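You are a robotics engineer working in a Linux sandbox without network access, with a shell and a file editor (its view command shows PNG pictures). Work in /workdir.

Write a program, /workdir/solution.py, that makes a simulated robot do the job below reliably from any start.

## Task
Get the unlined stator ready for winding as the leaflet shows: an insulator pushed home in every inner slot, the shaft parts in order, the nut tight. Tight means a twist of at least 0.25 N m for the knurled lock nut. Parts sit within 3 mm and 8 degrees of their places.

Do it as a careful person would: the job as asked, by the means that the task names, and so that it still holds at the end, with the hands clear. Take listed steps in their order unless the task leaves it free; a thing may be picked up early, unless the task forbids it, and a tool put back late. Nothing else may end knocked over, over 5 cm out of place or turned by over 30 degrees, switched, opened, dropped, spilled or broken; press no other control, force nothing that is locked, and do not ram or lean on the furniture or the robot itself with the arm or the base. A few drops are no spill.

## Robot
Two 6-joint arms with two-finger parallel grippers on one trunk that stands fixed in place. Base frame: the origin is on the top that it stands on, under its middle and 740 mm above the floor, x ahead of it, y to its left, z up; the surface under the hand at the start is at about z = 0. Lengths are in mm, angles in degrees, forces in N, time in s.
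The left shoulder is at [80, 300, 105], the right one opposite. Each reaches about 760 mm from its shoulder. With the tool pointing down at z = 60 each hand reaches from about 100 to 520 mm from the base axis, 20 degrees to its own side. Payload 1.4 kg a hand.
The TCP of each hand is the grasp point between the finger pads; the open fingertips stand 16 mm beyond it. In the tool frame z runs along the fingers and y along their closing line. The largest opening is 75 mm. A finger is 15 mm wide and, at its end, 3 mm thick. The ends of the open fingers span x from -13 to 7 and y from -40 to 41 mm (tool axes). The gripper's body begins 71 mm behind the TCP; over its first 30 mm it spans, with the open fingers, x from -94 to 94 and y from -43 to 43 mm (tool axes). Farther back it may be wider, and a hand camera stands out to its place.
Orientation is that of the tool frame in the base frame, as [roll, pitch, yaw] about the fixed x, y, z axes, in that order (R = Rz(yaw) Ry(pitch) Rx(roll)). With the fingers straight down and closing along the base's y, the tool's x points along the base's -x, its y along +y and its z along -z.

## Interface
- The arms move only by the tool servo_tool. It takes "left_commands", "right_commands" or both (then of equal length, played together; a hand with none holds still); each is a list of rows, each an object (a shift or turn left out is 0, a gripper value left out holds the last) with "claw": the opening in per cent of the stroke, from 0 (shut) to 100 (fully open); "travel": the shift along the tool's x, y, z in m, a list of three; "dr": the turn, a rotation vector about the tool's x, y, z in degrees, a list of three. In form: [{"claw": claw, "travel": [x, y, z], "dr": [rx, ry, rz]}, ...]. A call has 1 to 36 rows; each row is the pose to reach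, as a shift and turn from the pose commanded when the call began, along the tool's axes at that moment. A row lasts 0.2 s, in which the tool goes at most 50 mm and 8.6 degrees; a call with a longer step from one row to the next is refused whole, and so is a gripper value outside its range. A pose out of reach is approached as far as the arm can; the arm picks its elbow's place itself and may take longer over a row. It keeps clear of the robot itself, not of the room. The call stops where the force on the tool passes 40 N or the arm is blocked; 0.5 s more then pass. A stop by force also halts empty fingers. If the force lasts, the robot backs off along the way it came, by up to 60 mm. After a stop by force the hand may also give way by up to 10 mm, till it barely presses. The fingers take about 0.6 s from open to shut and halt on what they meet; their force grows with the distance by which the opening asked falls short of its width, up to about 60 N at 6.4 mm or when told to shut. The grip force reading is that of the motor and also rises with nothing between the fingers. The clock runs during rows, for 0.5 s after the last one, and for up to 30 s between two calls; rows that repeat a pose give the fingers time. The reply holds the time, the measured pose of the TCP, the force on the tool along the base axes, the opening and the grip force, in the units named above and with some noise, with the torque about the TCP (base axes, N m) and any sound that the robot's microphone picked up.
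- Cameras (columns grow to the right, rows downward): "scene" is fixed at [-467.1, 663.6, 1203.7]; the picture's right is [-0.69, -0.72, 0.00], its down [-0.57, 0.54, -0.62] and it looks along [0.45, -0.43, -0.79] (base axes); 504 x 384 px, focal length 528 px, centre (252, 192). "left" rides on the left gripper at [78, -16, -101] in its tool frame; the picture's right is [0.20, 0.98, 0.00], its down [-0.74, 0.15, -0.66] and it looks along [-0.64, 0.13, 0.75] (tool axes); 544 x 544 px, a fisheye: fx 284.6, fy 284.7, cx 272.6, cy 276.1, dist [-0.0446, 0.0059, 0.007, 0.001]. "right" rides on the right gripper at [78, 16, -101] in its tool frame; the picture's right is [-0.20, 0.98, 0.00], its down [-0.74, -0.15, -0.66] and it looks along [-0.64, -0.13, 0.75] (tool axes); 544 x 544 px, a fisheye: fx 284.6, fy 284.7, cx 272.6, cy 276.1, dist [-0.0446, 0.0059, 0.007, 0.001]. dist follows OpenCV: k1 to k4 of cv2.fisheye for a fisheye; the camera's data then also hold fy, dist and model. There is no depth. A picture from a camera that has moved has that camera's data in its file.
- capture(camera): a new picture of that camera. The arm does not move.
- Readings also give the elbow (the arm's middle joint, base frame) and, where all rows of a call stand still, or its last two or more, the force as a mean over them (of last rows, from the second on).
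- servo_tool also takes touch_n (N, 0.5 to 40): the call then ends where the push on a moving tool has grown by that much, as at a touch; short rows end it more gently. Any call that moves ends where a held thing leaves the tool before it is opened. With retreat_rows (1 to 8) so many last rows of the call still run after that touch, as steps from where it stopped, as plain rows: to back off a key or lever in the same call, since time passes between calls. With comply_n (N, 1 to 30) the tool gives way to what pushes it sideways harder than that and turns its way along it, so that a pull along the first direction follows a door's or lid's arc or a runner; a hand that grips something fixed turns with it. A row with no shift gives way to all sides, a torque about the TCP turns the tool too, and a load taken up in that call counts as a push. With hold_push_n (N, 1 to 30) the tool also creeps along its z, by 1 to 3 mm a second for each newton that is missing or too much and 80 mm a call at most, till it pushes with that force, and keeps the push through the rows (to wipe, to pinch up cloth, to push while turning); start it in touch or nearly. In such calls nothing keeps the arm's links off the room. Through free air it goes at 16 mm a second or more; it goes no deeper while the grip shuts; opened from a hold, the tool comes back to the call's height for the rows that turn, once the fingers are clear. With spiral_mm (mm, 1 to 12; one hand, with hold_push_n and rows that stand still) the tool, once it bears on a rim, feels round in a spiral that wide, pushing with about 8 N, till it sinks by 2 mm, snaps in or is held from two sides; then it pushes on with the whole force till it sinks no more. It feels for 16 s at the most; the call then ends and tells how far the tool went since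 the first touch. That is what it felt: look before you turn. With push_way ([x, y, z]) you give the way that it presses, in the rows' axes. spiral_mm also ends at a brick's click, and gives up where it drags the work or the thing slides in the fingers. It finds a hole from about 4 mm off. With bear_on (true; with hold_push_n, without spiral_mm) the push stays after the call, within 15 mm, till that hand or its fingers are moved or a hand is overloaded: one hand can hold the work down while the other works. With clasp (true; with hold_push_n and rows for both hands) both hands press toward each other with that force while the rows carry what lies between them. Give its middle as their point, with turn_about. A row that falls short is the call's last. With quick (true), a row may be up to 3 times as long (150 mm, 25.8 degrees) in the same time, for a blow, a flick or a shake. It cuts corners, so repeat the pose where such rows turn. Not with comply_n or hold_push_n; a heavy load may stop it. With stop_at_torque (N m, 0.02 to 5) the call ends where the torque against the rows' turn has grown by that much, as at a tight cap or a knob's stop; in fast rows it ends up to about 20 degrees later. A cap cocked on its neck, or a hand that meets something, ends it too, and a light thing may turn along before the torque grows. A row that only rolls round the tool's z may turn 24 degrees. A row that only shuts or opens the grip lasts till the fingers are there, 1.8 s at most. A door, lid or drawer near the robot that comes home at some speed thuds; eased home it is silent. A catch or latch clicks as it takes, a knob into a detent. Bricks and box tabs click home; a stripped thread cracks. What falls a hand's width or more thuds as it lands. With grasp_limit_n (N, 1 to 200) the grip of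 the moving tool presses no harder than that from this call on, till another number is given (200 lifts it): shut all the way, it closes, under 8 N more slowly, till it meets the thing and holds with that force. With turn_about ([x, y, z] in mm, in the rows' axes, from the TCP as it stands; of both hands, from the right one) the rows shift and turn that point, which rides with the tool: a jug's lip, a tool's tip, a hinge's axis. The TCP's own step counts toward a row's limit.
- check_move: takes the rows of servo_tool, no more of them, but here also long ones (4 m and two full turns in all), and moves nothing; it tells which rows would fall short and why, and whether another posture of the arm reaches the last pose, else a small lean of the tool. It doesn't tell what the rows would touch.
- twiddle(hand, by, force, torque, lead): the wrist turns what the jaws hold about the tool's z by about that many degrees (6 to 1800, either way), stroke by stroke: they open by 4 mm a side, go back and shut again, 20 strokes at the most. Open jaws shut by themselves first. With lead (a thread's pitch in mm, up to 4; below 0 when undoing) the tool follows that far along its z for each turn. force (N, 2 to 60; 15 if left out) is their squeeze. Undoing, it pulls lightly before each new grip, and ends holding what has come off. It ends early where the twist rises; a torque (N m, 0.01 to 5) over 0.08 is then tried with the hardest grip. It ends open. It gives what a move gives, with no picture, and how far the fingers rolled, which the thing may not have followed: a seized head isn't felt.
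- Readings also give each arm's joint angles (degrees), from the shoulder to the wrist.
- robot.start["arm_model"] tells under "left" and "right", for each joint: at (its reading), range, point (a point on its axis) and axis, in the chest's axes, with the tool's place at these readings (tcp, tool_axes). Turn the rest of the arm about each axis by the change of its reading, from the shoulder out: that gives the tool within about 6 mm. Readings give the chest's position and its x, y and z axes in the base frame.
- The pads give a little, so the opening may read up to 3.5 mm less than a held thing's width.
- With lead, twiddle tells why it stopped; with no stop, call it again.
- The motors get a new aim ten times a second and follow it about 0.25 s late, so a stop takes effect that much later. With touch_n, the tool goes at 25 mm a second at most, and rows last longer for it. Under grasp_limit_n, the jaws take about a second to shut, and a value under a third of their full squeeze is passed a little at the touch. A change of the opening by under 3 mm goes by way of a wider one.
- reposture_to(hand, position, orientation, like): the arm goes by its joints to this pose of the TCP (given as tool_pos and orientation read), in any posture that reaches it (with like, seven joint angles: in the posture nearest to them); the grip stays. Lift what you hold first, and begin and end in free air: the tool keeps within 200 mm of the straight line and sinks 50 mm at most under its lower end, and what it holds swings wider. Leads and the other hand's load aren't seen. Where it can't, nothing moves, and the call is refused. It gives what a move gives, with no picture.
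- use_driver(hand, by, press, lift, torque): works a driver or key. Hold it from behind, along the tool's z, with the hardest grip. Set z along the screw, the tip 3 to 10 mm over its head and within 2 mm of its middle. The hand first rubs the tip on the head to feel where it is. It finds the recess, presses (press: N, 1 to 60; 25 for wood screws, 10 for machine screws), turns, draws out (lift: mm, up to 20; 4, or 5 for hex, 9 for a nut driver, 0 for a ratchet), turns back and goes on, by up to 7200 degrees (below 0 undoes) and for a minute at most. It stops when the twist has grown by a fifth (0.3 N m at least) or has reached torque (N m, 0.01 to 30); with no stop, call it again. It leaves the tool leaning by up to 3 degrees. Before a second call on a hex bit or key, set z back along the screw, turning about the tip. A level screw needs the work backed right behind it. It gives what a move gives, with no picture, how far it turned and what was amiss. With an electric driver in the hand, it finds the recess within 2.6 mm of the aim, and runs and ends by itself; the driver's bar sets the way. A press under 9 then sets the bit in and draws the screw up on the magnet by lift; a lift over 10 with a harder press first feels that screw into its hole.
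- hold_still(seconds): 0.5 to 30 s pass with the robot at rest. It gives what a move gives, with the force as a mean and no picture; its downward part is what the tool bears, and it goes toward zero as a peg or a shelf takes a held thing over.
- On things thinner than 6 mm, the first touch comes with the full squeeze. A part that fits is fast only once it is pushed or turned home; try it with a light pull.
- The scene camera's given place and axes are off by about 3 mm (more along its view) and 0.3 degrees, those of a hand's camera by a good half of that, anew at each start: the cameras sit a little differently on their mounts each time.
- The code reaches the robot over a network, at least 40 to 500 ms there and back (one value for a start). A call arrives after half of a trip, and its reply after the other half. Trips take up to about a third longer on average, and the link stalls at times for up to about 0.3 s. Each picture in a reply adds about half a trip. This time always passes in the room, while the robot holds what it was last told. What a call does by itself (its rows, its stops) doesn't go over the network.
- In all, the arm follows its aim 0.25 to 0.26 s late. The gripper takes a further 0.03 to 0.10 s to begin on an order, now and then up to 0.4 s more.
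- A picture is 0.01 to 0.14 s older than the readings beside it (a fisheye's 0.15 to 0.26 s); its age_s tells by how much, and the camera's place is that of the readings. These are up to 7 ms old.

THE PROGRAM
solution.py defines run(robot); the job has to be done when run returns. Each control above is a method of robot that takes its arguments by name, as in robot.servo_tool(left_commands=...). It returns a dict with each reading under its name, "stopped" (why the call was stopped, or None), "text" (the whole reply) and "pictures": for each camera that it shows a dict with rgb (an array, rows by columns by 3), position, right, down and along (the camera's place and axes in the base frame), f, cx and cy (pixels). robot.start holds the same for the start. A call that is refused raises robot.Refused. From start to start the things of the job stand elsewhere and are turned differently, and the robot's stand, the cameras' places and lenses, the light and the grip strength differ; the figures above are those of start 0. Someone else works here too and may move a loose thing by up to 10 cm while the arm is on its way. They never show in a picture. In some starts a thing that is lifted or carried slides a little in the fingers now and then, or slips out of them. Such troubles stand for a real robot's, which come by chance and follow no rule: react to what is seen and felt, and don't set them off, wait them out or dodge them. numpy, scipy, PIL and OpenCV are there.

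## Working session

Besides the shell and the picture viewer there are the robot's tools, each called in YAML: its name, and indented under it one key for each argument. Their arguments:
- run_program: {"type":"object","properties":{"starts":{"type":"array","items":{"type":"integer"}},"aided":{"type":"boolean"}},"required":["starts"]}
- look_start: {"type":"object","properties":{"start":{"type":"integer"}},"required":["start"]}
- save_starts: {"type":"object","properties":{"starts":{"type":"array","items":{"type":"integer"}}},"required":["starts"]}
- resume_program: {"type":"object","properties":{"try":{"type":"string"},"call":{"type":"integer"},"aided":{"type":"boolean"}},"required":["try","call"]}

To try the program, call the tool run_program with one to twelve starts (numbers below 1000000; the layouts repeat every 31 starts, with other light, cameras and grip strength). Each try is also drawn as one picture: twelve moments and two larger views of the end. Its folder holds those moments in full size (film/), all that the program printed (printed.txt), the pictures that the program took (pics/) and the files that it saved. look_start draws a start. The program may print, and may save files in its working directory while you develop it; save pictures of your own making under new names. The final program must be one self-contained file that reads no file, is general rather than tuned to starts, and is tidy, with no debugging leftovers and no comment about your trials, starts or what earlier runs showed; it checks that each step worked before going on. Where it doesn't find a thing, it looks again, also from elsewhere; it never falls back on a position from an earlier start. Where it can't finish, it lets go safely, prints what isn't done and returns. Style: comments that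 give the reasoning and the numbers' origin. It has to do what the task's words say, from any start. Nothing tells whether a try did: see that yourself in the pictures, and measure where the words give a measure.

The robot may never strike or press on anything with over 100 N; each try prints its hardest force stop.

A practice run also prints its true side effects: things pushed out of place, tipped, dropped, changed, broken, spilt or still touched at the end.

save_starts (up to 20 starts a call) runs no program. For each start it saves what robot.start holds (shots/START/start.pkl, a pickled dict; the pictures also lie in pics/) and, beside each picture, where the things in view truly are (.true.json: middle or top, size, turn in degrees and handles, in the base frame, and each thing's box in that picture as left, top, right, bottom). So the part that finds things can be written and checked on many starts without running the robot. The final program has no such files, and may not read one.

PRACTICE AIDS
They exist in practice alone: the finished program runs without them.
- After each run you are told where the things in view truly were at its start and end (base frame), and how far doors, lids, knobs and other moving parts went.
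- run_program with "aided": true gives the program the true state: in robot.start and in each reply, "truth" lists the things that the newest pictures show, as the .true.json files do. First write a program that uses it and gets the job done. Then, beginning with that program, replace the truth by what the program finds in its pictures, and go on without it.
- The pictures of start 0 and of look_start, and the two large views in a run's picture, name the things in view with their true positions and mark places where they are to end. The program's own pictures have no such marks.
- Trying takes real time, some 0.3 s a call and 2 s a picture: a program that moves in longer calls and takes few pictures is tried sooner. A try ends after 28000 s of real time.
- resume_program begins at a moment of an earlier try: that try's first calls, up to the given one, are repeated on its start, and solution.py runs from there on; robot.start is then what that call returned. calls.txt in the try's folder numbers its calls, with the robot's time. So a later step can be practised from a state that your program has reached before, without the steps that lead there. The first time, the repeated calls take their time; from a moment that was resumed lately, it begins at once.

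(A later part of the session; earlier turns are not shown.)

```bash
cd /workdir; cat src/c_vision.py src/d_parts.py
```

```text
# ------------------------------------------------------------------ vision

class View:
    """A hand-camera picture, with the best estimate of where the camera stood."""

    def __init__(self, picture, arm, stance):
        self.rgb, self.arm, self.stance, self.opening = picture["rgb"], arm, stance, arm.opening
        self.focal = np.array([picture["f"], picture["fy"]])
        self.centre = np.array([picture["cx"], picture["cy"]])
        self.lens = picture["dist"]
        self.pose = stance.camera(arm.model)
        self.eyelets = None            # (indices, pixels) once the stator is found in it
        self.sighting = None           # what it then tells about the arm's errors

    def bend(self, t):
        k, s = self.lens, t * t
        return 1 + s * (k[0] + s * (k[1] + s * (k[2] + s * k[3])))

    def pixels(self, points, pose=None):
        X = (pose or self.pose).into(points)
        r = np.hypot(X[..., 0], X[..., 1]) + 1e-9
        t = np.minimum(np.arctan2(r, X[..., 2]), 1.5)
        return X[..., :2] * (t * self.bend(t) / r)[..., None] * self.focal + self.centre

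    def rays(self, pixels):
        x = (np.asarray(pixels, float) - self.centre) / self.focal
        t = d = np.linalg.norm(x, axis=-1) + 1e-9
        for _ in range(6):
            t = d / self.bend(t)
        return np.concatenate([x * (np.sin(t) / d)[..., None], np.cos(t)[..., None]], -1) @ self.pose.R.T

    def ground(self, pixels, z):
        """Where these pixels' rays meet the level z."""
        d = self.rays(pixels)
        return self.pose.p + d * ((z - self.pose.p[2]) / np.minimum(d[..., 2], -1e-3))[..., None]

    def shows(self, points, margin=2.5):
        """Which points lie in the picture and are not hidden by the hand."""
        points, seat = np.asarray(points, float), self.arm.model.seat
        uv = self.pixels(points)
        in_tool = seat.out(self.pose.into(points.reshape(-1, 3)))
        hidden = fingers(round(self.opening)).hide(seat.p, in_tool, margin).reshape(points.shape[:-1])
        # The lens lights a circle of 300 px; the wrist fills the picture below row 400.
        return (np.linalg.norm(uv - self.centre, axis=-1) < 294) & (abs(uv - [272, 201]) < [269, 199]).all(-1) & ~hidden

    def sample(self, image, points):
        uv = self.pixels(points).astype(np.float32)
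        flat = uv.reshape(-1, uv.shape[-2], 2) if uv.ndim > 1 else uv.reshape(1, 1, 2)
        return cv2.remap(image, flat, None, cv2.INTER_LINEAR).reshape(uv.shape[:-1] + image.shape[2:])

    def patch(self, image, middle, half, step):
        """The level square round middle, as if seen from straight above (x across, y down)."""
        return self.sample(image, middle + grid(half, step))

    def whiteness(self):
        """Log of the weakest colour: high only on white things, and free of the exposure."""
        return np.log(self.rgb.min(2).astype(np.float32) + 20)


def grid(half, step):
    a = np.arange(-round(half / step), round(half / step) + 1) * step
    x, y = np.meshgrid(a, a)
    return np.stack([x, y, 0 * x], -1)


def summit(score):
    """The best score and its offset in cells from the middle; no offset if it is on the border."""
    i, j = np.unravel_index(score.argmax(), score.shape)
    if not (0 < i < score.shape[0] - 1 and 0 < j < score.shape[1] - 1):
        return float(score[i, j]), None
    return float(score[i, j]), np.array([j + vertex(*score[i, j - 1:j + 2]) - (score.shape[1] - 1) / 2,
                                         i + vertex(*score[i - 1:i + 2, j]) - (score.shape[0] - 1) / 2, 0])


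def vertex(a, b, c):
    """Place of the top of the parabola through three evenly spaced values."""
    return 0.5 * (c - a) / (2 * b - a - c + 1e-9)


def correlate(image, template, mask):
    """Normalised correlation under a mask, damped where the picture is nearly flat."""
    mask = (mask / mask.sum()).astype(np.float32)
    template = template - (template * mask).sum()
    kernel = (template * mask / math.sqrt((template ** 2 * mask).sum())).astype(np.float32)
    image = image - np.float32(image.mean())
    mean = cv2.matchTemplate(image, mask, cv2.TM_CCORR)
    spread = cv2.matchTemplate(image * image, mask, cv2.TM_CCORR) - mean ** 2
    return cv2.matchTemplate(image, kernel, cv2.TM_CCORR) / np.sqrt(np.maximum(spread, 0) + 0.05 ** 2)


def eyelet_score(image, step, scale=1.0):
    r = np.linalg.norm(grid(8.0, step), axis=-1) / scale
    return correlate(image, np.exp(-0.5 * ((r - EYELET_RADIUS) / 0.9) ** 2), (r > 2.7) & (r <= 8.0))


def fit_camera(view, stator, indices, pixels):
    """Move the view's pose so that the eyelets fall on their pixels; gives each one's miss."""
    start, points = view.pose, stator.out(EYELETS[indices])
    fit = least_squares(lambda x: (view.pixels(points, start.nudged(x)) - pixels).ravel(),
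                        np.zeros(6), loss="cauchy", f_scale=0.3)
    view.pose = start.nudged(fit.x)
    return np.linalg.norm(fit.fun.reshape(-1, 2), axis=1)


def lock_on_stator(view, stator, reaches=(5.0, 1.5)):
    """Fix the camera's pose from the eyelets, given a pose good to a few millimetres."""
    white, start, step = view.whiteness(), view.pose, 0.4
    for reach in reaches:
        indices, pixels = [], []
        for k, point in enumerate(stator.out(EYELETS)):
            score, offset = summit(eyelet_score(view.patch(white, point, 8.0 + reach, step), step))
            if score > 0.55 and offset is not None:
                indices.append(k)
                pixels.append(view.pixels(point + offset * step))
        if len(indices) < 6:
            view.pose = start
            return False
        indices, pixels = np.array(indices), np.array(pixels)
        good = fit_camera(view, stator, indices, pixels) < 0.5
    if good.sum() < max(6, 0.65 * len(good)):
        view.pose = start
        return False
    view.eyelets = indices[good], pixels[good]
    fit_camera(view, stator, *view.eyelets)
    return True


def search_stator(view, near=None):
    """Find the circle of 14 eyelets with no good prior. Gives the stator's pose as this view has it.

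    If near is given, that pose is kept and the view's pose is fitted to it instead.
    """
    step, half = 1.25, 250.0 if near is None else 150.0
    middle = view.ground([272, 130], CORE_TOP) if near is None else near.p + CORE_TOP * UP
    # An arm that is degrees out sees things up to a sixth too small or too large.
    white = view.patch(view.whiteness(), middle, half, step)
    score = np.max([eyelet_score(white, step, scale) for scale in (0.84, 1.0, 1.16)], 0)
    rows, cols = np.nonzero((score > 0.5) & (score >= cv2.dilate(score, np.ones((9, 9)))))
    if len(rows) < 8:
        return None
    spots = middle[0] + 1j * middle[1] + (cols + 1j * rows - (len(score) - 1) / 2 * (1 + 1j)) * step
    centres = (middle + grid(half - 60, 4.0)).reshape(-1, 3) @ [1, 1j, 0]
    d = (spots[None] - centres[:, None]).astype(np.complex64)
    votes = (np.exp(-((abs(d) - EYELET_CIRCLE) / 9) ** 2 + 1j * SLOTS * np.angle(d))).sum(1)
    best = abs(votes).argmax()
    if abs(votes[best]) < 4.5:
        return None
    yaw = math.degrees(np.angle(votes[best])) / SLOTS
    if near is not None:
        yaw = heading(near.R[:, 0]) + wrap(yaw - heading(near.R[:, 0]), SLOT_STEP)
    stator = Pose([centres[best].real, centres[best].imag, 0], rot_z(yaw))
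    # An arm that is not yet calibrated sees the circle as an ellipse, so match it affinely.
    model, guess = np.c_[EYELETS[:, :2], np.ones(SLOTS)], stator.out(EYELETS) @ [1, 1j, 0]
    for reach in (10, 7, 4):
        gaps = abs(guess[:, None] - spots[None])
        indices = np.nonzero(gaps.min(1) < reach)[0]
        if len(indices) < 8:
            return None
        found = spots[gaps.argmin(1)[indices]]
        guess = model @ np.linalg.lstsq(model[indices], found, rcond=None)[0]
    pixels = view.pixels(np.c_[found.real, found.imag, np.full(len(found), CORE_TOP)])
    start = view.pose
    if near is not None:
        view.pose, stator = near * stator.inv() * view.pose, near
    fit_camera(view, stator, indices, pixels)
    if lock_on_stator(view, stator, (3.0, 1.5)) and len(view.eyelets[0]) >= 8 \
            and view.pose.apart(start)[1] < 12:
        return stator
    view.pose, view.eyelets = start, None
    return None


# ------------------------------------------------------- parts in pictures

def trace(view, pose, corners, count):
    """Points spread evenly round a convex body's outline, their outward normals in the picture,
    and a test for pixels that the body covers."""
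    uv = view.pixels(pose.out(corners))
    loop = cv2.convexHull(uv.astype(np.float32), returnPoints=False)[:, 0]
    after = np.roll(loop, -1)
    sides = uv[after] - uv[loop]
    lengths = np.linalg.norm(sides, axis=1) + 1e-9
    along = (np.arange(count) + 0.5) / count * lengths.sum()
    k = np.searchsorted(np.cumsum(lengths), along)
    share = 1 - (np.cumsum(lengths)[k] - along) / lengths[k]
    normals = sides[:, ::-1] * [1, -1] / lengths[:, None]

    def covers(pixels):
        return ((pixels[:, None] - uv[loop]) * normals).sum(2).max(1) < 0.3

    return corners[loop[k]] + share[:, None] * (corners[after[k]] - corners[loop[k]]), normals[k], covers


def outline(view, shape, pose):
    """The edges that a part shows in a view: points in its frame, and their normals in the picture."""
    traces, edges = [trace(view, pose, solid, 48) for solid in shape.solids], []
    for own in traces:
        shown = np.ones(48, bool)
        for other in traces:
            if other is not own:
                shown &= ~other[2](view.pixels(pose.out(own[0])))
        edges.append((own[0][shown], own[1][shown]))
    sight = pose.into(view.pose.p) - shape.middle
    if abs(sight[2]) > 0.35 * norm(sight):
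        end = (shape.height if sight[2] > 0 else 0) * UP
        bore, normals, _ = trace(view, pose, shape.bore + end, 20 if shape.tint is WHITE else 32)
        edges.append((bore, -normals))
        if shape.tint is not WHITE:
            edges.append(trace(view, pose, circle(shape.radius) + end, 32)[:2])
    return [np.concatenate(column) for column in zip(*edges)]


def open_outline(view, shape, pose, least=0.5):
    """The outline without what the hand or the picture's edge hides; None if too little is left."""
    points, normals = outline(view, shape, pose)
    shown = view.shows(pose.out(points))
    return (points[shown], normals[shown]) if shown.mean() > least else None


def slopes(image, blur):
    image = cv2.GaussianBlur(image, (0, 0), blur)
    return cv2.Sobel(image, -1, 1, 0) / 8, cv2.Sobel(image, -1, 0, 1) / 8


class Edges:
    """The edges in the piece of a picture round a point. A clear one counts for nearly 1.

    An insulator is whiter than all round it, so its edges have a known sign. The rings are shiny
    or dark, and any change of colour counts for them: their edge directions are kept as doubled angles.
    """

    def __init__(self, view, shape, point, blur, reach=20.0):
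        scale = 1.25 * view.focal[0] / norm(point - view.pose.p)
        half = min(260, int(scale * (norm(np.ptp(shape.corners, axis=0)) / 2 + reach)) + 6)
        middle = np.clip(np.round(view.pixels(point)), 0, 543)
        piece = np.log(cv2.getRectSubPix(view.rgb, (2 * half + 1,) * 2, tuple(middle)) + np.float32(12))
        self.corner, self.signed = middle - half, shape.tint is WHITE
        knee = 0.1 / math.hypot(blur, 1.0)
        if self.signed:
            x, y = slopes(piece @ np.float32(shape.tint), blur)
            self.field = -np.dstack([x, y]) / np.sqrt(x * x + y * y + knee ** 2)[..., None]
        else:
            x, y = slopes(piece @ np.float32([[0.4, 1.2, -0.7], [0.4, -1.2, -0.7], [0.2, 0, 1.4]]), blur)
            power = (x * x + y * y).sum(2) + 1e-9
            self.field = (np.dstack([(x * x - y * y).sum(2), 2 * (x * y).sum(2)])
                          / np.sqrt(power * (power + knee ** 2))[..., None])

    def score(self, pixels, normals):
        """The mean match of each row of outline pixels."""
        field = cv2.remap(self.field, (pixels - self.corner).astype(np.float32), None, cv2.INTER_LINEAR)
        x, y = normals.T
        if not self.signed:
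            x, y = x * x - y * y, 2 * x * y
        match = field[..., 0] * x + field[..., 1] * y
        return np.where(match > 0, match * np.sqrt(abs(match)), 0.3 * match).mean(1)


def refine(view, shape, pose, ways, pivot, steps=(1.5, 0.8, 0.8, 0.4, 0.4, 0.2, 0.1), cost=0.0, least=0.5):
    """Slide and turn a pose along these ways (rows of shift and turn about the pivot) to fit best.

    Each unit gone along a way takes cost times its square off the match.
    """
    def moved(x):
        return Pose(pivot).nudged(x @ ways) * Pose(-pivot) * pose

    edges, gone = Edges(view, shape, pose.out(shape.middle), 0.8), np.zeros(len(ways))
    tries = np.array(list(itertools.product((0, -1, 1), repeat=len(ways))))
    for number, step in enumerate(steps):
        if number % 3 == 0:
            shown = open_outline(view, shape, moved(gone), least)
            if shown is None:
                return 0.0, pose
            origin, base = gone, view.pixels(moved(gone).out(shown[0]))
            drifts = np.array([view.pixels(moved(gone + e).out(shown[0])) - base for e in np.eye(len(ways))])
        options = gone + step * tries
        scores = edges.score(base + np.tensordot(options - origin, drifts, 1), shown[1])
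        best = (scores - cost * (options ** 2).sum(1)).argmax()
        gone = options[best]
    return float(scores[best]), moved(gone)


def settle_on_floor(view, shape, pose):
    """Refine the place and the turn of a part that rests on something level."""
    ways = np.array([[1, 0, 0, 0, 0, 0], [0, 1, 0, 0, 0, 0], [0, 0, 0, 0, 0, 4.0]])
    is_round = shape is not INSULATOR and pose.R[2, 2] > 0.9
    return refine(view, shape, pose, ways[:2] if is_round else ways, pose.out(shape.middle))


def standout(view, shape, pose):
    """How much of its usual contrast in colour a part has against what lies round it, from 0 to 1."""
    points, normals = trace(view, pose, shape.corners, 48)[:2]
    pixels, step = view.pixels(pose.out(points)), normals * 3.5 * view.focal[0] / norm(pose.p - view.pose.p)
    inner, outer = (np.log(cv2.remap(view.rgb, np.float32([ring]), None, cv2.INTER_LINEAR)[0] + 12.0) @ shape.tint
                    for ring in (pixels - 1.5 * step, pixels + step))
    return np.clip(np.median(inner - outer) / shape.contrast, 0, 1)


def best_match(view, shape, poses, reach):
    """Try these poses, each shifted level by up to reach. Gives the best one's match and pose."""
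    edges, found = Edges(view, shape, poses[0].out(shape.middle), 1.2, reach + 8), []
    shifts = grid(reach, min(1.5, max(1.0, reach / 7))).reshape(-1, 3)
    for pose in poses:
        shown = open_outline(view, shape, pose)
        if shown is not None:
            middle = pose.out(shape.middle)
            slides = view.pixels(middle + shifts) - view.pixels(middle)
            scores = edges.score(view.pixels(pose.out(shown[0]))[None] + slides[:, None], shown[1])
            found.append((scores.max(), pose.moved(shifts[scores.argmax()])))
    found.sort(key=lambda f: -f[0])
    match, pose = max([settle_on_floor(view, shape, pose) for score, pose in found[:4] if score > 0.8 * found[0][0]],
                      key=lambda f: f[0], default=(0.0, poses[0]))
    if shape in COLOURED and match > 0:
        # These stand out by over 0.7 even with an insulator on them, and look-alikes by under 0.45.
        match += 0.35 * (standout(view, shape, pose) - 0.6)
    return match, pose


def rest_poses(view, shape, pixel, floor, rests):
    """The ways in which a part whose middle shows at this pixel may rest on that floor."""
    poses = []
    for R in rests:
        height = shape.resting(R, shape.middle, floor).out(shape.middle)[2]
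        span = 360 if shape is INSULATOR else 180 if R[2, 2] < 0.9 else 1
        poses += [shape.resting(rot_z(yaw) @ R, view.ground(pixel, height), floor) for yaw in range(0, span, 15)]
    return poses


def fit_in_jaws(view, shape, part, tool, pinch):
    """Refine the pose of a held part. The jaws centre it, but it may have slid or swung between them."""
    (x, y, z), still = tool.R.T, np.zeros(3)
    # Its distance from the camera hardly shows in a picture, and is left as the grasp gave it.
    across = np.cross(y, part.out(shape.middle) - view.pose.p)
    ways = np.array([np.r_[across / norm(across), still], np.r_[0.6 * y, still], np.r_[still, 2.5 * y]])

    def fit(ahead, aside, swing):
        start = Pose(pinch).nudged(np.r_[ahead * z + aside * x, swing * y]) * Pose(-pinch) * part
        return refine(view, shape, start, ways, pinch, cost=0.004, least=0.2)

    match, seen = fit(0, 0, 0)
    if match < 0.5:
        # In the hand's shadow a part matches badly even where it is, so another pose has to be far better.
        others = itertools.starmap(fit, itertools.product((-10, -5, 0, 5, 10), (-6, 0, 6), (-24, -12, 0, 12, 24)))
        _, seen = max([(max(0.5, match + 0.15), seen), *others], key=lambda f: f[0])
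    log('in hand', match, pose_miss(part.inv() * seen, Pose([0, 0, 0])))  #DBG
    return seen


def rise_over(views, shape, seat, rises):
    """How well these views bear out a part at one of these heights over its seat, and which that is."""
    middle, scores, play = seat.out(shape.middle), [], grid(0.6, 0.6).reshape(-1, 3)
    for view in views:
        shown = open_outline(view, shape, seat)
        if shown is not None:
            places = seat.out(shown[0]) + (np.multiply.outer(rises, UP)[:, None] + play).reshape(-1, 1, 3)
            scores.append(Edges(view, shape, middle, 0.8, 28).score(view.pixels(places), shown[1]).reshape(len(rises), -1))
    if not scores:
        return 0.0, 0.0
    # The shaft may hide a part from one side, so the worst of several views is left out.
    scores = np.sort(scores, 0)[len(scores) > 2:].mean(0).max(1)
    return float(scores.max()), float(rises[scores.argmax()])


def notch_turn(view, pose):
    """How far the plate's notches are turned from where this pose has them, and how clearly they show."""
    angles = np.arange(0, 360, SLOT_STEP / 8)
    points = pose.out(polar(np.array([[24.5], [25.5], [26.5]]), angles) + PLATE.height * UP)
    shade = -np.log(view.sample(view.rgb, points) + np.float32(12)) @ np.float32(PLATE.tint)
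    teeth = (shade.mean(0) * np.exp(1j * np.radians(SLOTS * angles))).reshape(SLOTS, 8).mean(1)
    teeth = teeth[view.shows(points).all(0).reshape(SLOTS, 8).all(1)]
    if len(teeth) < 3:
        return 0.0, 0.0
    votes = (teeth / (abs(teeth) + 0.02)).mean()
    return math.degrees(np.angle(votes)) / SLOTS, abs(votes)
```

```bash
cd /workdir; cat src/e_arm.py src/f_calibrate.py
```

```text
# -------------------------------------------------------------------- arms

PINCH = np.array([-3.0, 0.0, 11.0])    # the middle of the pads near their tips, in the tool frame
# Friction holds a moving joint this far behind its command (measured from the readings).
FRICTION_LAG = np.array([0.25, 0.6, 0.5, 0.45, 0.5, 0.4])
# What may be wrong with an arm's readings, with the usual value and the spread of each, as fitted
# to hand-camera pictures: joint offsets, play in the gears, sag per N m of weight, the camera's
# seat (mm, degrees), and the shift and tilt of the whole arm.
OFFSET, PLAY, SAG, SEAT, FOOT = slice(0, 6), slice(6, 12), slice(12, 18), slice(18, 24), slice(24, 29)
USUAL_ERROR = np.r_[[0, 0.25, 0.15, 0, 0, 0], [0.1, 0.04, 0.01, 0.01, 0.06, 0.01],
                    [0, 0.04, 0, 0.34, 0.76, 0], [0, 0, 0, 0, 0, 0], [0, 0, -0.6, -0.1, -0.55]]
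ERROR_SPREAD = np.r_[[0.5, 0.4, 0.3, 3.0, 2.2, 2.5], [0.04] * 6, [0.01, 0.03, 0.04, 0.15, 0.15, 0.01],
                     [1.8, 1.6, 1.8, 0.15, 0.15, 0.15], [0.9, 1.1, 1.1, 0.2, 0.25]]
# In this posture the errors turn the tool but hardly shift it, as if the arms were zeroed there.
HOME = np.array([0.5, 25.1, 74.5, 81.0, 89.3, 0.5])
PARK = np.array([-60.0, -10, 92, 82, 90, 0])               # high up, and swung out to the arm's own side
STIFFNESS = np.radians([80.0, 80, 80, 10, 10, 10])           # N m for each degree off the command
# Joints that hardly turn in a short approach are wound up by this much first, so that
# their friction always acts the same way.
WIND_UP = np.array([1.0, 0.8, 0, 0, 1.5, 2.0])
LINK_WEIGHTS = np.array([14.0, 10.0, 4.5, 4.0, 8.0])        # N, rough: the sag factors absorb the scale


class Mishap(Exception):
    """Something didn't go as planned; the text says what."""


class NoWay(Mishap):
    """A move was given up before it began, for lack of room or reach."""


def weight_torques(side, q):
    """The torque of the arm's own weight on each joint, in N m."""
    tool, points, axes = chain(side, q)
    middles = np.r_[(points[1:4] + points[2:5]) / 2, points[4] + np.outer([20, 80], tool.R[:, 2])]
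    levers = np.array([LINK_WEIGHTS[max(j - 1, 0):] @ (middles[max(j - 1, 0):] - points[j]) for j in range(6)])
    return (axes[:, 1] * levers[:, 0] - axes[:, 0] * levers[:, 1]) / 1000


class Stance:
    """An arm's joint readings, with the way that each joint last went."""

    def __init__(self, side, q, way):
        self.side, self.q, self.way, self.torques = side, q, way.copy(), weight_torques(side, q)

    def angles(self, model):
        errors = model.errors
        return self.q + errors[OFFSET] - errors[PLAY] * self.way + errors[SAG] * self.torques

    def camera(self, model):
        return model.foot * forward(self.side, self.angles(model)) * model.seat


class ArmModel:
    """One guess at an arm's reading errors, with the frames that follow from it."""

    def __init__(self, side, errors):
        self.errors, self.seat = errors, camera_mount(side).nudged(errors[SEAT])
        foot = np.r_[errors[FOOT], 0] - [0, 0, 0, 0, errors[OFFSET][1], 0]
        true_home = forward(side, Stance(side, HOME, np.zeros(6)).angles(self))
        self.foot = Pose(forward(side, HOME).p).nudged(foot) * Pose(-true_home.p)


class Arm:
    """Moves one arm in true coordinates, making up for its reading errors and its friction."""

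    def __init__(self, robot, name):
        self.robot, self.name, self.side = robot, name, 1 if name == "left" else -1
        self.model = ArmModel(self.side, USUAL_ERROR)
        self.way = np.zeros(6)
        self.read(robot.start)
        self.command = self.q.copy()       # as joint readings; the robot never reports it
        self.trim = np.zeros(6)            # what the last careful approach had to add to the command
        self.adrift = False                # whether a stop has left the command uncertain
        self.burden = 0.0                  # the weight of what the hand carries, in N
        self.claw = 75.0                   # the opening asked for
        self.barred = []                   # commands at which, the robot says, it would meet itself

    def read(self, reply):
        value = lambda key: np.array(reply[f"{self.name}_{key}"], float)
        R = Rotation.from_euler("xyz", value("orientation"), degrees=True).as_matrix()
        q = inverse(self.side, Pose(value("tool_pos"), R))
        self.q = np.delete(value("joint angles"), 2) if q is None else q
        self.force, self.torque = value("ft_force"), value("wrist_torque")
        self.opening, self.squeeze, self.reply = float(value("grip_width")), float(value("grip_force")), reply

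    @property
    def angles(self):
        return Stance(self.side, self.q, self.way).angles(self.model)

    @property
    def tool(self):
        return self.place(self.angles)

    def place(self, angles):
        return self.model.foot * forward(self.side, angles)

    def solve(self, pose):
        return inverse(self.side, self.model.foot.inv() * pose)

    def reading_for(self, angles):
        """What the motors read at these true angles, the play aside."""
        return angles - self.model.errors[OFFSET] - self.model.errors[SAG] * weight_torques(self.side, angles)

    def springs(self, angles, point):
        """How far each joint's command must lead it for each N and each N m exerted at this point of the tool."""
        tool, joints, axes = chain(self.side, angles)
        return np.c_[np.cross(axes, (tool.out(point) - joints) / 1000), axes] / STIFFNESS[:, None]

    def room(self, angles):
        return -180.0 if angles is None else joint_room(angles - self.model.errors[OFFSET])

    def look(self):
        picture = self.robot.capture(camera=self.name)["pictures"][self.name]
        u, _, v = np.linalg.svd(np.array([picture[k] for k in ("right", "down", "along")]).T)
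        q = inverse(self.side, Pose(picture["position"], u @ v) * camera_mount(self.side).inv())
        self.q = self.q if q is None else q
        return View(picture, self, Stance(self.side, self.q, self.way))

    def send(self, commands, ask=False, **options):
        """Play these joint commands as rows; with ask, only once the robot has said that they keep clear of it."""
        for first in range(0, len(commands), 36):
            origin, rows = forward(self.side, self.command).inv(), []
            for command in commands[first:first + 36]:
                step = origin * forward(self.side, command)
                rows.append({"travel": (step.p / 1000).tolist(), "dr": to_rotvec(step.R).tolist(),
                             "claw": float(np.clip(self.claw / 0.75, 0, 100))})
            move = {f"{self.name}_commands": rows}
            try:
                clash = ask and re.search(r"row (\d+): the arm would meet", self.robot.check_move(**move)["text"])
                if clash:
                    self.barred.append(commands[first + int(clash[1]) - 1])
                    log('barred', self.name, self.barred[-1], forward(self.side, self.barred[-1]).p)  #DBG
                    raise NoWay(f"the {self.name} arm would come too near the robot itself")
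                self.read(self.robot.servo_tool(**move, **options))
            except self.robot.Refused as refusal:
                raise Mishap(f"the {self.name} arm refused a move: {refusal}") from refusal
            self.command = command
            trouble = self.reply["stopped"] or next((key for key in self.reply if "out of reach" in key), None)
            if trouble:
                # The robot now takes about the pose that it has reached as its command.
                self.command, self.adrift = self.q.copy(), True
                raise Mishap(f"the {self.name} arm stopped: {trouble}")

    def follow(self, path, rest=0, **options):
        """Go through these true joint angles, a row each, and rest for some rows at the last."""
        if any(self.room(angles) < -3 for angles in path):
            raise NoWay(f"the {self.name} arm can't reach that far")
        commands, turned, way = [], self.angles, self.way
        for angles in path:
            moved = abs(angles - turned) > 0.15
            way = np.where(moved, np.sign(angles - turned), way)
            turned = np.where(moved, angles, turned)
            command = self.reading_for(angles) + (FRICTION_LAG + self.model.errors[PLAY]) * way + self.trim \
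                + self.springs(angles, PINCH)[:, 2] * self.burden
            commands.append(np.clip(command, JOINT_LOW + 0.3, JOINT_HIGH - 0.3))
        self.send(self.within_row_limits(commands) + commands[-1:] * rest, **options)
        self.way = way

    def within_row_limits(self, commands):
        rows = [self.command]
        for command in commands:
            last = rows[-1]
            shift, turn = forward(self.side, last).apart(forward(self.side, command))
            count = max(1, math.ceil(shift / 44), math.ceil(turn / 8))
            rows += [last + (command - last) * (i + 1) / count for i in range(count)]
        return rows[1:]

    def line(self, start, goal, step):
        """Joint angles along a straight line of the tool, in steps of that many mm."""
        shift, turn = start.apart(goal)
        count = max(1, math.ceil(shift / step), math.ceil(turn / 7))
        return [self.solve(start.toward(goal, (i + 1) / count)) for i in range(count)]

    def between(self, a, b, shift, turn):
        """Joint angles from a, which is left out, to b, in steps that shift and turn the tool about so far."""
        poses = [forward(self.side, a + (b - a) * t) for t in np.linspace(0, 1, 5)]
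        count = max(1, math.ceil(4 * max(max(np.divide(p.apart(q), (shift, turn))) for p, q in zip(poses, poses[1:]))))
        return [a + (b - a) * (i + 1) / count for i in range(count)]

    def travel(self, corners, rest=0):
        """Go by the joints through these corners, or as near them as the joints' ranges allow."""
        offset = self.model.errors[OFFSET]
        corners = [np.clip(corner, JOINT_LOW + offset + 1, JOINT_HIGH + offset - 1) for corner in corners]
        legs = zip([self.angles] + corners, corners)
        self.follow([angles for a, b in legs for angles in self.between(a, b, 40, 7.5)], rest, ask=True)

    def shift(self, by, step=6.0):
        self.follow(self.line(self.tool, self.tool.moved(by), step))

    def settle(self, goal, back, within):
        """Bring the tool to this pose from a little way back. Friction scatters each approach by a
        millimetre or so; after a larger miss it is made again, with part of the miss made up for."""
        start, aim, trim = goal.moved(back), self.solve(goal), self.trim
        if min(self.room(aim), self.room(self.solve(start))) < 0:
            raise NoWay(f"the {self.name} arm can't reach that far")
        wound = self.solve(start)
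        wound += WIND_UP * np.where(wound < aim - 0.1, -1, 1) * (abs(wound - aim) < 1.0)
        for attempt in range(5):
            self.follow(self.line(self.tool, start, 15)[:-1] + [wound] * 2 + self.line(start, goal, 4), 2, ask=not attempt)
            miss, off = aim - self.angles, self.tool.p - goal.p
            log('settle', norm(off), miss, self.trim)  #DBG
            if self.adrift:
                self.command, self.adrift = self.command - miss, False
            else:
                self.trim = np.clip(self.trim + miss * (0.6 if norm(off) > within else 0.2), -1, 1)
            if norm(off) < within:
                return
            within += 0.15
        if norm(off) > 4:
            self.trim = trim
            raise Mishap(f"something is in the {self.name} hand's way")

    def press(self, tools, loads, point, rest=1, **options):
        """Go through these tool poses, with the springs of the joints stretched so far that the tool
        bears on what it meets with these loads: a force (N) at this point of it, then a torque (N m)."""
        path = [self.solve(tool) for tool in tools]
        if any(angles is None for angles in path):
            raise NoWay(f"the {self.name} arm can't reach that far")
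        self.follow([angles + self.springs(angles, point)[:, :len(load)] @ load for angles, load in zip(path, loads)],
                    rest, **options)

    def grip(self, opening, **options):
        """Work the jaws, with the command set where the arm is, as it creeps toward any other."""
        self.claw = opening
        self.send([self.q + self.trim + self.springs(self.q, PINCH)[:, 2] * self.burden], **options)
        # A row that shifts the command doesn't wait for the jaws. The lightest grip used reads 11 N.
        for _ in range(3):
            if abs(self.opening - opening) > 1.5 and self.squeeze < 8:
                self.send([self.command])


# ------------------------------------------------------------- calibration

def stator_frame(x):
    return Pose([x[0], x[1], 0.0], rot_z(x[2]))


def pose_miss(a, b):
    return np.r_[a.p - b.p, to_rotvec(a.R @ b.R.T)]


class Sighting:
    """A view's camera pose in the stator's frame, and how far that is to be trusted."""

    def __init__(self, view, stator):
        self.arm, self.stance, self.pose = view.arm, view.stance, stator.inv() * view.pose
        points = stator.out(EYELETS[view.eyelets[0]])
        slope = np.array([(view.pixels(points, view.pose.nudged(0.01 * e)) - view.pixels(points)).ravel()
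                          for e in np.eye(6)]).T / 0.01
        # An eyelet is found to about 0.12 px, and a joint is where its model says to 0.08 degrees.
        _, joints, axes = chain(self.stance.side, self.stance.q)
        wobble = 0.08 * np.c_[np.radians(np.cross(axes, view.pose.p - joints)), axes]
        spread = 0.12 ** 2 * np.linalg.inv(slope.T @ slope) + wobble.T @ wobble \
            + np.diag([0.2, 0.2, 0.2, 0.03, 0.03, 0.03]) ** 2
        self.weight = np.linalg.inv(np.linalg.cholesky(spread))


def calibrate(arms, stator, sightings):
    """Fit the arms' reading errors and the stator's place to all that the cameras saw."""
    def unpack(x):
        errors = USUAL_ERROR + ERROR_SPREAD * x[3:].reshape(len(arms), -1)
        return stator_frame(x), {arm: ArmModel(arm.side, e) for arm, e in zip(arms, errors)}

    def misses(x):
        frame, models = unpack(x)
        return np.concatenate([x[3:]] + [s.weight @ pose_miss(s.stance.camera(models[s.arm]), frame * s.pose)
                                         for s in sightings])

    x = np.concatenate([stator.p[:2], [heading(stator.R[:, 0])]]
                       + [(arm.model.errors - USUAL_ERROR) / ERROR_SPREAD for arm in arms])
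    fit = least_squares(misses, x, loss="soft_l1", f_scale=2.0, ftol=1e-4)
    stator, models = unpack(fit.x)
    for arm in arms:
        arm.model = models[arm]
    return stator


def learn(arms, stator, views):
    """Look for the stator in the views that haven't shown it yet, and calibrate. Gives its place, if known.

    Each fit makes it easier to find in the other views, so this goes on as long as it is found in more.
    """
    for _ in range(4):
        before = sum(view.sighting is not None for view in views)
        for view in views:
            if view.sighting is None and (found := search_stator(view, stator)) is not None:
                stator, view.sighting = found, Sighting(view, found)
        sightings = [view.sighting for view in views if view.sighting is not None]
        if len(sightings) == before:
            break
        stator = calibrate(arms, stator, sightings)
        for view in views:
            view.pose = view.stance.camera(view.arm.model)
    return stator
```

```bash
cd /workdir; cat src/g_scene.py
```

```text
# ------------------------------------------------------------------- scene

RACK_LENGTH, RACK_WIDTH, RACK_TOP, PEG_TOP = 248.0, 42.0, 12.0, 31.0
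PEGS = block(np.arange(-3, 4) * 34.0, (0,), (RACK_TOP,))
LIKELY, SURE = 0.47, 0.65              # matches of an outline: chance gives up to 0.45, a true part mostly 0.7
MAP_STEP = 4.0
MAP = np.stack(np.meshgrid(np.arange(-20, 640, MAP_STEP), np.arange(-640, 880, MAP_STEP), [0.0], indexing="ij"), -1)[:, :, 0]
STATOR_BODY = Solids([np.r_[polar(r, np.arange(0, 360, 22.5)) + low * UP, polar(r, np.arange(0, 360, 22.5)) + high * UP]
                      for r, low, high in ((CORE_RADIUS + 2, CORE_BOTTOM, CORE_TOP), (SHAFT_RADIUS, CORE_TOP, SHAFT_TOP))])


def cell(points):
    """The indices of the map's cells under these points."""
    index = np.clip(np.round((points - MAP[0, 0])[..., :2] / MAP_STEP), 0, np.array(MAP.shape[:2]) - 1).astype(int)
    return index[..., 0], index[..., 1]


def patches(mask, least):
    """The connected pieces of a mask on the map, without all that is under least cells wide."""
    mask = cv2.morphologyEx(mask.astype(np.uint8), cv2.MORPH_CLOSE, np.ones((3, 3)))
    count, labels = cv2.connectedComponents(cv2.morphologyEx(mask, cv2.MORPH_OPEN, np.ones((least | 1,) * 2)))
    return [labels == k for k in range(1, count)]


def column(radius, low, high, step=5.0):
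    """Points on the wall and the top of an upright cylinder."""
    def rim(r):
        return polar(r, np.linspace(0, 360, int(6.3 * r / step) + 2)[1:])

    return np.concatenate([rim(radius) + z * UP for z in np.linspace(low, high, int((high - low) / step) + 2)]
                          + [rim(r) + high * UP for r in np.arange(radius - step, 0, -step)])


@functools.cache
def skin(shape):
    """Points on a part's surface, in its own frame."""
    if shape is INSULATOR:
        return np.concatenate([teardrop(7.4 if z >= BODY_LENGTH else 6.0)[::2] + z * UP for z in (0, 7, 14, 22, 27, 32)])
    return column(shape.radius, 0, shape.height)


def arm_foot(side):
    """Points on an arm's foot, with the bar across it that the robot keeps a hand away from (by check_move)."""
    bar = [(x + inset * (x > 0), y * (118 - 1.3 * inset), z) for inset, z in ((0, 14), (0, 28), (12, 43), (24, 58))
           for x, y in [(14, y) for y in np.linspace(-1, 1, 21)] + list(itertools.product((-26, -12, 0), (1, -1)))]
    return np.r_[column(42, 0, 60, 9), bar] + shoulder(side) * [1, 1, 0]


# The camera mast between the arms, and their feet.
ROBOT_POINTS = np.concatenate([column(52, 0, 70, 9), column(36, 70, 110, 9), column(24, 110, 330, 9), arm_foot(1), arm_foot(-1)])
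STATOR_POINTS = np.concatenate([column(CORE_RADIUS, CORE_BOTTOM, CORE_TOP, 6), EYELETS + 2 * UP,
                                column(SHAFT_RADIUS, CORE_TOP, SHAFT_TOP, 4), column(50, 0, 16, 8)])
FOOT_CORNERS = column(72, 0, 16, 8)    # the stator's square foot may be turned any way
RACK_POINTS = block(np.linspace(-RACK_LENGTH, RACK_LENGTH, 50) / 2, np.linspace(-RACK_WIDTH, RACK_WIDTH, 9) / 2, (RACK_TOP,))
PEG_POINTS = (PEGS[:, None] + block((-3, 0, 3), (-6, 0, 6), (10, PEG_TOP - RACK_TOP))).reshape(-1, 3)


class Thing:
    """A loose part, as it was last seen."""

    def __init__(self, shape, pose, floor):
        self.shape, self.pose, self.floor = shape, pose, floor
        self.failures = 0
        self.doubted = False               # whether a close look has missed it where others saw it
        self.chain = []                    # where it is planned to be put down on its way

    @property
    def middle(self):
        return self.pose.out(self.shape.middle)

    @property
    def upright(self):
        return self.pose.R[2, 2] > 0.9

    def carries(self, shape):
        """Whether a part of this kind may stand on it."""
        return shape is INSULATOR and self.shape.radius > 20 and self.upright


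class Scene:
    """What is known of the bench and the things on it."""

    def __init__(self, stator):
        self.stator, self.things = stator, []
        self.lined = set()                 # the slots that have their insulator
        self.proud = set()                 # those of them in which it isn't home yet
        self.stack = []                    # the parts that are on the shaft
        self.clear = self.behind = np.zeros(MAP.shape[:2], bool)       # bare bench; behind a board's front
        self.racks, self.boards = [], np.zeros((0, 3))
        self.mirages = []                  # places that looked like a part, and held none

    def slot(self, k):
        """The pose of an insulator whose foot is just at the mouth of slot k."""
        return self.stator * Pose([0, 0, 0], rot_z((k + 0.5) * SLOT_STEP)) * Pose([SLOT_CIRCLE, 0, CORE_TOP])

    def seat(self, shape):
        """The pose of a shaft part in its place."""
        return self.stator.moved((CORE_TOP + sum(s.height for s in SHAFT_PARTS[:SHAFT_PARTS.index(shape)])) * UP)

    def fixtures(self):
        """Points on all that stays where it is."""
        return np.concatenate([ROBOT_POINTS, self.boards, self.stator.out(STATOR_POINTS)]
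                              + [rack.out(RACK_POINTS) for rack in self.racks]
                              + [self.seat(shape).out(skin(shape)) for shape in self.stack])

    def obstacles(self, without=None):
        """Points on all that a hand has to keep clear of, but for this thing and what can't be where it is."""
        pegs = np.concatenate([rack.out(PEG_POINTS) for rack in self.racks] + [np.zeros((0, 3))])
        foot = self.stator.out(FOOT_CORNERS)
        if without is not None:
            pegs, foot = (points[np.linalg.norm((points - without.middle)[:, :2], axis=1) > reach]
                          for points, reach in ((pegs, 15), (foot, without.shape.radius + 20)))
        cuff = skin(INSULATOR)[skin(INSULATOR)[:, 2] > 30] - BODY_LENGTH * UP
        return np.concatenate([self.fixtures(), pegs, foot] + [self.slot(k).out(cuff) for k in self.lined]
                              + [t.pose.out(skin(t.shape)) for t in self.things if t is not without])

    def free_spots(self, without):
        """Bare places on the bench, well apart, where a part can be put down in between."""
        bare = self.clear.copy()
        for thing in [without] + self.things:
            near = np.linalg.norm(MAP[..., :2] - thing.middle[:2], axis=-1) < thing.shape.radius + 16
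            bare[near] = thing is without and thing.floor == 0
        bare[cell(self.obstacles(without))] = False
        # Farther to the sides lie thin leads, which the map doesn't show.
        bare &= abs(MAP[..., 1] - self.stator.p[1]) < 440
        room = MAP_STEP * cv2.distanceTransform(np.pad(bare, 1).astype(np.uint8), cv2.DIST_L2, 5)[1:-1, 1:-1]
        left, right = (np.linalg.norm((MAP - shoulder(side))[..., :2], axis=-1) for side in (1, -1))
        # An arm has most freedom about 290 mm from its shoulder, and a short carry is better.
        # The mast and the arms' feet leave a hand little room.
        worth = np.minimum(room, 90) - 0.04 * np.linalg.norm(MAP - self.stator.p, axis=-1) \
            - np.maximum(0, 165 - np.minimum(np.linalg.norm(MAP, axis=-1), np.minimum(left, right)))
        spots = []
        for reach, count in ((np.maximum(left, right), 3), (left, 4), (right, 4)):
            score = np.where((room > without.shape.radius + 18) & (abs(reach - 290) < 160), worth - 0.25 * abs(reach - 290), -np.inf)
            for _ in range(count):
                for spot in spots:
                    score[np.linalg.norm(MAP - spot, axis=-1) < 60] = -np.inf
                if np.isfinite(score.max()):
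                    spots.append(MAP[np.unravel_index(score.argmax(), score.shape)])
        return spots

    def shun(self, point):
        """Put nothing down near this point from now on."""
        self.clear = self.clear & (np.linalg.norm((MAP - point)[..., :2], axis=-1) > 20)

    def in_sight(self, view, points):
        """Which points a view shows, steeply enough to be of use, with neither hand nor stator in between."""
        points = np.asarray(points, float)
        ray = view.pose.p - points
        hidden = STATOR_BODY.hide(self.stator.into(view.pose.p), self.stator.into(points.reshape(-1, 3)), 1.0)
        return view.shows(points, 4.0) & (np.linalg.norm(ray, axis=-1) < 1.9 * ray[..., 2]) & ~hidden.reshape(ray.shape[:-1])

    def overhead(self, view, level):
        """The view's log colours on the map's cells at that level, and which cells it shows."""
        cells = MAP + level * UP
        coarse = self.in_sight(view, cells[1::3, 1::3]).astype(np.float32)
        shown = cv2.resize(coarse, cells.shape[1::-1], interpolation=cv2.INTER_LINEAR) > 0.8
        return np.log(view.sample(cv2.GaussianBlur(view.rgb, (0, 0), 1.2), cells) + np.float32(12)), shown

    def map_bench(self, views):
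        """Tell bare bench, racks and standing boards apart by the median colour of all views."""
        x, y = MAP[..., 0], MAP[..., 1] - self.stator.p[1]
        mostly_bench = (abs(x - 250) < 160) & (abs(y) < 420) & (np.hypot(x - self.stator.p[0], y) > 110)
        layers = []
        for view in views:
            colour, shown = self.overhead(view, 8.0)
            if (shown & mostly_bench).sum() > 500:
                layers.append(np.where(shown[..., None], colour - np.median(colour[shown & mostly_bench], 0), np.inf))
        layers = np.sort(layers, 0)
        count = np.isfinite(layers[..., :1]).sum(0)
        seen = count[..., 0] > 0
        red, green, blue = np.moveaxis(np.where(count > 0, np.take_along_axis(layers, count[None] // 2 % len(layers), 0)[0], 0), -1, 0)
        greenness, warmth = cv2.blur(green - (red + blue) / 2, (2, 2)), red - blue
        self.clear = seen & (abs(greenness) < 0.045) & (abs(warmth) < 0.2) & (abs(green) < 0.45)

        # Insulators may hide a piece of a rack, so its full length is slid along what shows of it.
        self.racks, wood = [], np.clip(warmth, 0, 0.2) * (abs(greenness + 0.1) < 0.085)
        along = block(np.arange(-RACK_LENGTH / 2, RACK_LENGTH / 2 + 1, 2), (-14, 0, 14), (0,))
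        for patch in sorted(patches((wood > 0.15) & (green > -0.4), 6), key=lambda patch: -patch.sum()):
            middle, sides, turn = cv2.minAreaRect(MAP[patch][:, :2].astype(np.float32))
            if max(sides) > 80 and min(sides) < 70 and abs(middle[1] - self.stator.p[1]) < 560:
                piece = Pose([*middle, 0], rot_z(turn + 90 * (sides[1] > sides[0])))
                rack = max((piece * Pose([shift, 0, 0]) for shift in range(-90, 91, 2)),
                           key=lambda rack: wood[cell(rack.out(along))].sum())
                if wood[cell(rack.out(along))].mean() > 0.13 and all(norm(rack.p - r.p) > 100 for r in self.racks):
                    self.racks.append(rack)

        # The leaflet leans back by 25 degrees from its front edge and is 200 mm tall; take it as steeper.
        standing = sum(patches(seen & (greenness < -0.04) & (x > 350), 14), np.zeros(x.shape, np.uint8))
        self.behind = np.cumsum(standing, 0) > 0
        wider = cv2.dilate(standing, np.ones((1, 7)))
        fronts = [MAP[wider[:, j].argmax(), j] for j in np.nonzero(wider.any(0))[0][::2]]
        self.boards = (np.reshape(fronts, (-1, 1, 3)) + np.outer(np.arange(0, 216, 8.0), [0.4, 0, 1])).reshape(-1, 3)

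    # ---- finding the loose parts

    def missing(self, shape):
        placed = len(self.lined) if shape is INSULATOR else int(shape in self.stack)
        return (SLOTS if shape is INSULATOR else 1) - placed - sum(t.shape is shape for t in self.things)

    def floors_near(self, shape, point, slack):
        """The levels on which a part may rest whose middle is within slack of this point."""
        # For each rack and broad ring: how far outside its edge the point is, how far that may be off, and its top.
        tops = [(max(abs(rack.into(point)[:2]) - [RACK_LENGTH / 2, RACK_WIDTH / 2]), slack + 6, RACK_TOP) for rack in self.racks] \
            + [(norm((t.middle - point)[:2]) - t.shape.radius, slack, t.floor + t.shape.height)
               for t in self.things if t.carries(shape)]
        on_bench = all(outside > -doubt for outside, doubt, _ in tops)
        return {top for outside, doubt, top in tops + [(-1, 0, 0.0)] * on_bench if outside < doubt}

    def taken(self, shape, point):
        """Whether a part can't be here, as something known is."""
        for thing in self.things:
            reach = 14.0 if thing.shape is INSULATOR else thing.shape.radius + 4
            if norm((thing.middle - point)[:2]) < reach and not thing.carries(shape):
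                return True
        return norm((point - self.stator.p)[:2]) < 72 or any(kind is shape and norm((place - point)[:2]) < 12 for kind, place in self.mirages)

    def spots(self, shape, layers):
        """Points where, in most of the views, something stands out as this part would; strongest first."""
        size, found = (7.0 if shape is INSULATOR else 0.6 * shape.radius) / MAP_STEP, []
        for level, pictures in layers.items():
            total, count = 0.0, 0.0
            for colour, shown in pictures:
                weight = shown.astype(np.float32)
                tint = colour @ np.float32(shape.tint) * weight
                near, wide = (cv2.GaussianBlur(tint, (0, 0), s) / (cv2.GaussianBlur(weight, (0, 0), s) + 1e-3)
                              for s in (0.8 * size, 2.5 * size))
                total, count = total + np.clip((near - wide) / shape.contrast, -0.3, 0.8) * weight, count + weight
            lift = total / (count + 0.3)
            peaks = (lift > 0.12) & (lift >= cv2.dilate(lift, np.ones((int(size) * 2 + 3,) * 2)))
            found += zip(lift[peaks], MAP[peaks] + level * UP)
        spots = []
        for _, point in sorted(found, key=lambda f: -f[0]):
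            reach = [norm((point - shoulder(side))[:2]) for side in (1, -1)]
            if not self.behind[cell(point)] and 50 < min(reach) < 600 and norm(point[:2]) > 55 and abs(point[1] - self.stator.p[1]) < 620 \
                    and all(norm((point - other)[:2]) > 12 for other in spots):
                spots.append(point)
        return spots

    def best_views(self, views, point, count):
        """The views that show the surroundings of this point largest and most steeply."""
        around = point + block((-12, 12), (-12, 12), (0,))
        views = [view for view in views if self.in_sight(view, around).all()]
        return sorted(views, key=lambda view: norm(view.pose.p - point) ** 2 / (view.pose.p - point)[2])[:count]

    def weigh(self, shape, pose, floor, views):
        """How well the best of these views bear out a part in this pose, and the part as they have it."""
        fits = sorted((best_match(view, shape, [pose], 2.5) for view in views), key=lambda f: -f[0])[:4]
        return np.mean([f[0] for f in fits]), Thing(shape, Pose(np.mean([f[1].p for f in fits], 0), fits[0][1].R), floor)

    def identify(self, shape, point, views):
        """The part that best explains what the views show near this point, and how well."""
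        views, found = self.best_views(views, point, 6), [(0.0, None)]
        for floor, view in itertools.product(self.floors_near(shape, point, 12), views[:2]):
            match, pose = best_match(view, shape, rest_poses(view, shape, view.pixels(point), floor, shape.rests), 14)
            if match > 0.35 and floor in self.floors_near(shape, pose.out(shape.middle), 3):
                found.append(self.weigh(shape, pose, floor, views))
        return max(found, key=lambda f: f[0])

    def on_pegs(self, views):
        """In a row on a rack the insulators run together in a picture, so each peg is tried by itself."""
        found = []
        for rack in self.racks:
            for peg in rack.out(PEGS):
                near = self.best_views(views, peg + 16 * UP, 6)
                poses = [INSULATOR.resting(rack.R @ rot_z(turn), peg, RACK_TOP) for turn in (90, -90)]
                if near and not self.taken(INSULATOR, peg):
                    found += [self.weigh(INSULATOR, best_match(view, INSULATOR, [pose], 6)[1], RACK_TOP, near)
                              for view in near[:2] for pose in poses]
        return found

    def search(self, views):
        """Look in these views for the parts that are not accounted for."""
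        layers = {level: [self.overhead(view, level) for view in views] for level in (10.0, 26.0)}
        # An insulator may stand on a coloured ring and look like the nut, and the nut like the collar.
        for shapes in (COLOURED, (INSULATOR, NUT, COLLAR)):
            found = []
            for shape in filter(self.missing, shapes):
                tries = 3 * self.missing(shape) + 8
                found += self.on_pegs(views) if shape is INSULATOR else []
                self.admit(found, SURE)
                for point in self.spots(shape, layers):
                    if tries and self.missing(shape) > 0 and not self.taken(shape, point):
                        tries -= 1
                        found.append(self.identify(shape, point, views))
                        self.admit(found[-1:], SURE)
            self.admit(found, LIKELY)

    def confirm(self, thing, view):
        """Refine a thing's pose from a close view. Gives whether it is still there."""
        shape = thing.shape
        turns = [0] if shape is not INSULATOR and thing.upright else [0, -15, 15, -30, 30, 180, 165, 195]
        match, pose = best_match(view, shape, [shape.resting(rot_z(turn) @ thing.pose.R, thing.middle, thing.floor)
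                                               for turn in turns], 6)
        log('match', match)  #DBG
        if match > LIKELY:
            thing.pose = pose
        return match > LIKELY

    def take_stock(self, views):
        """Learn from views that are locked on the stator what is in its slots and on its shaft."""
        if not self.stack:
            cuffs = [rise_over(views, CUFF, self.slot(k).moved(-BODY_LENGTH * UP), np.arange(-1, 16, 0.5)) for k in range(SLOTS)]
            log('cuffs', np.array(cuffs).T * [[10], [1]])  #DBG
            # A cuff matches by over 0.4 and an empty slot by under 0.3; a height is good to 1.5 mm.
            self.lined = {k for k, (match, _) in enumerate(cuffs) if match > (0.29 if k in self.lined else 0.38)}
            self.proud = {k for k in self.lined if cuffs[k][1] > 2.2}
        for shape in SHAFT_PARTS[len(self.stack):][:len(self.lined) == SLOTS]:
            # The nut may be anywhere on its 9.5 mm of thread.
            highest = 11.0 if shape is NUT else 2.0
            match, rise = rise_over(views, shape, self.seat(shape), np.arange(-3, highest + 1.1, 0.5))
            log('on the shaft?', shape.name, match, rise)  #DBG
            if self.missing(shape) and match > LIKELY and -2 < rise < highest:
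                self.stack.append(shape)

    def update(self, views):
        """Forget the things that these views show to be gone, and look for all that is missing."""
        for thing in list(self.things):
            near = self.best_views(views, thing.middle, 4)
            if len(near) >= 2 and self.weigh(thing.shape, thing.pose, thing.floor, near)[0] < 0.3:
                self.things.remove(thing)
        if views:
            self.search(views)

    def admit(self, found, least):
        for match, thing in sorted(found, key=lambda f: -f[0]):
            if match > least and self.missing(thing.shape) > 0 and not self.taken(thing.shape, thing.middle):
                thing.match = match  #DBG
                self.things.append(thing)
```

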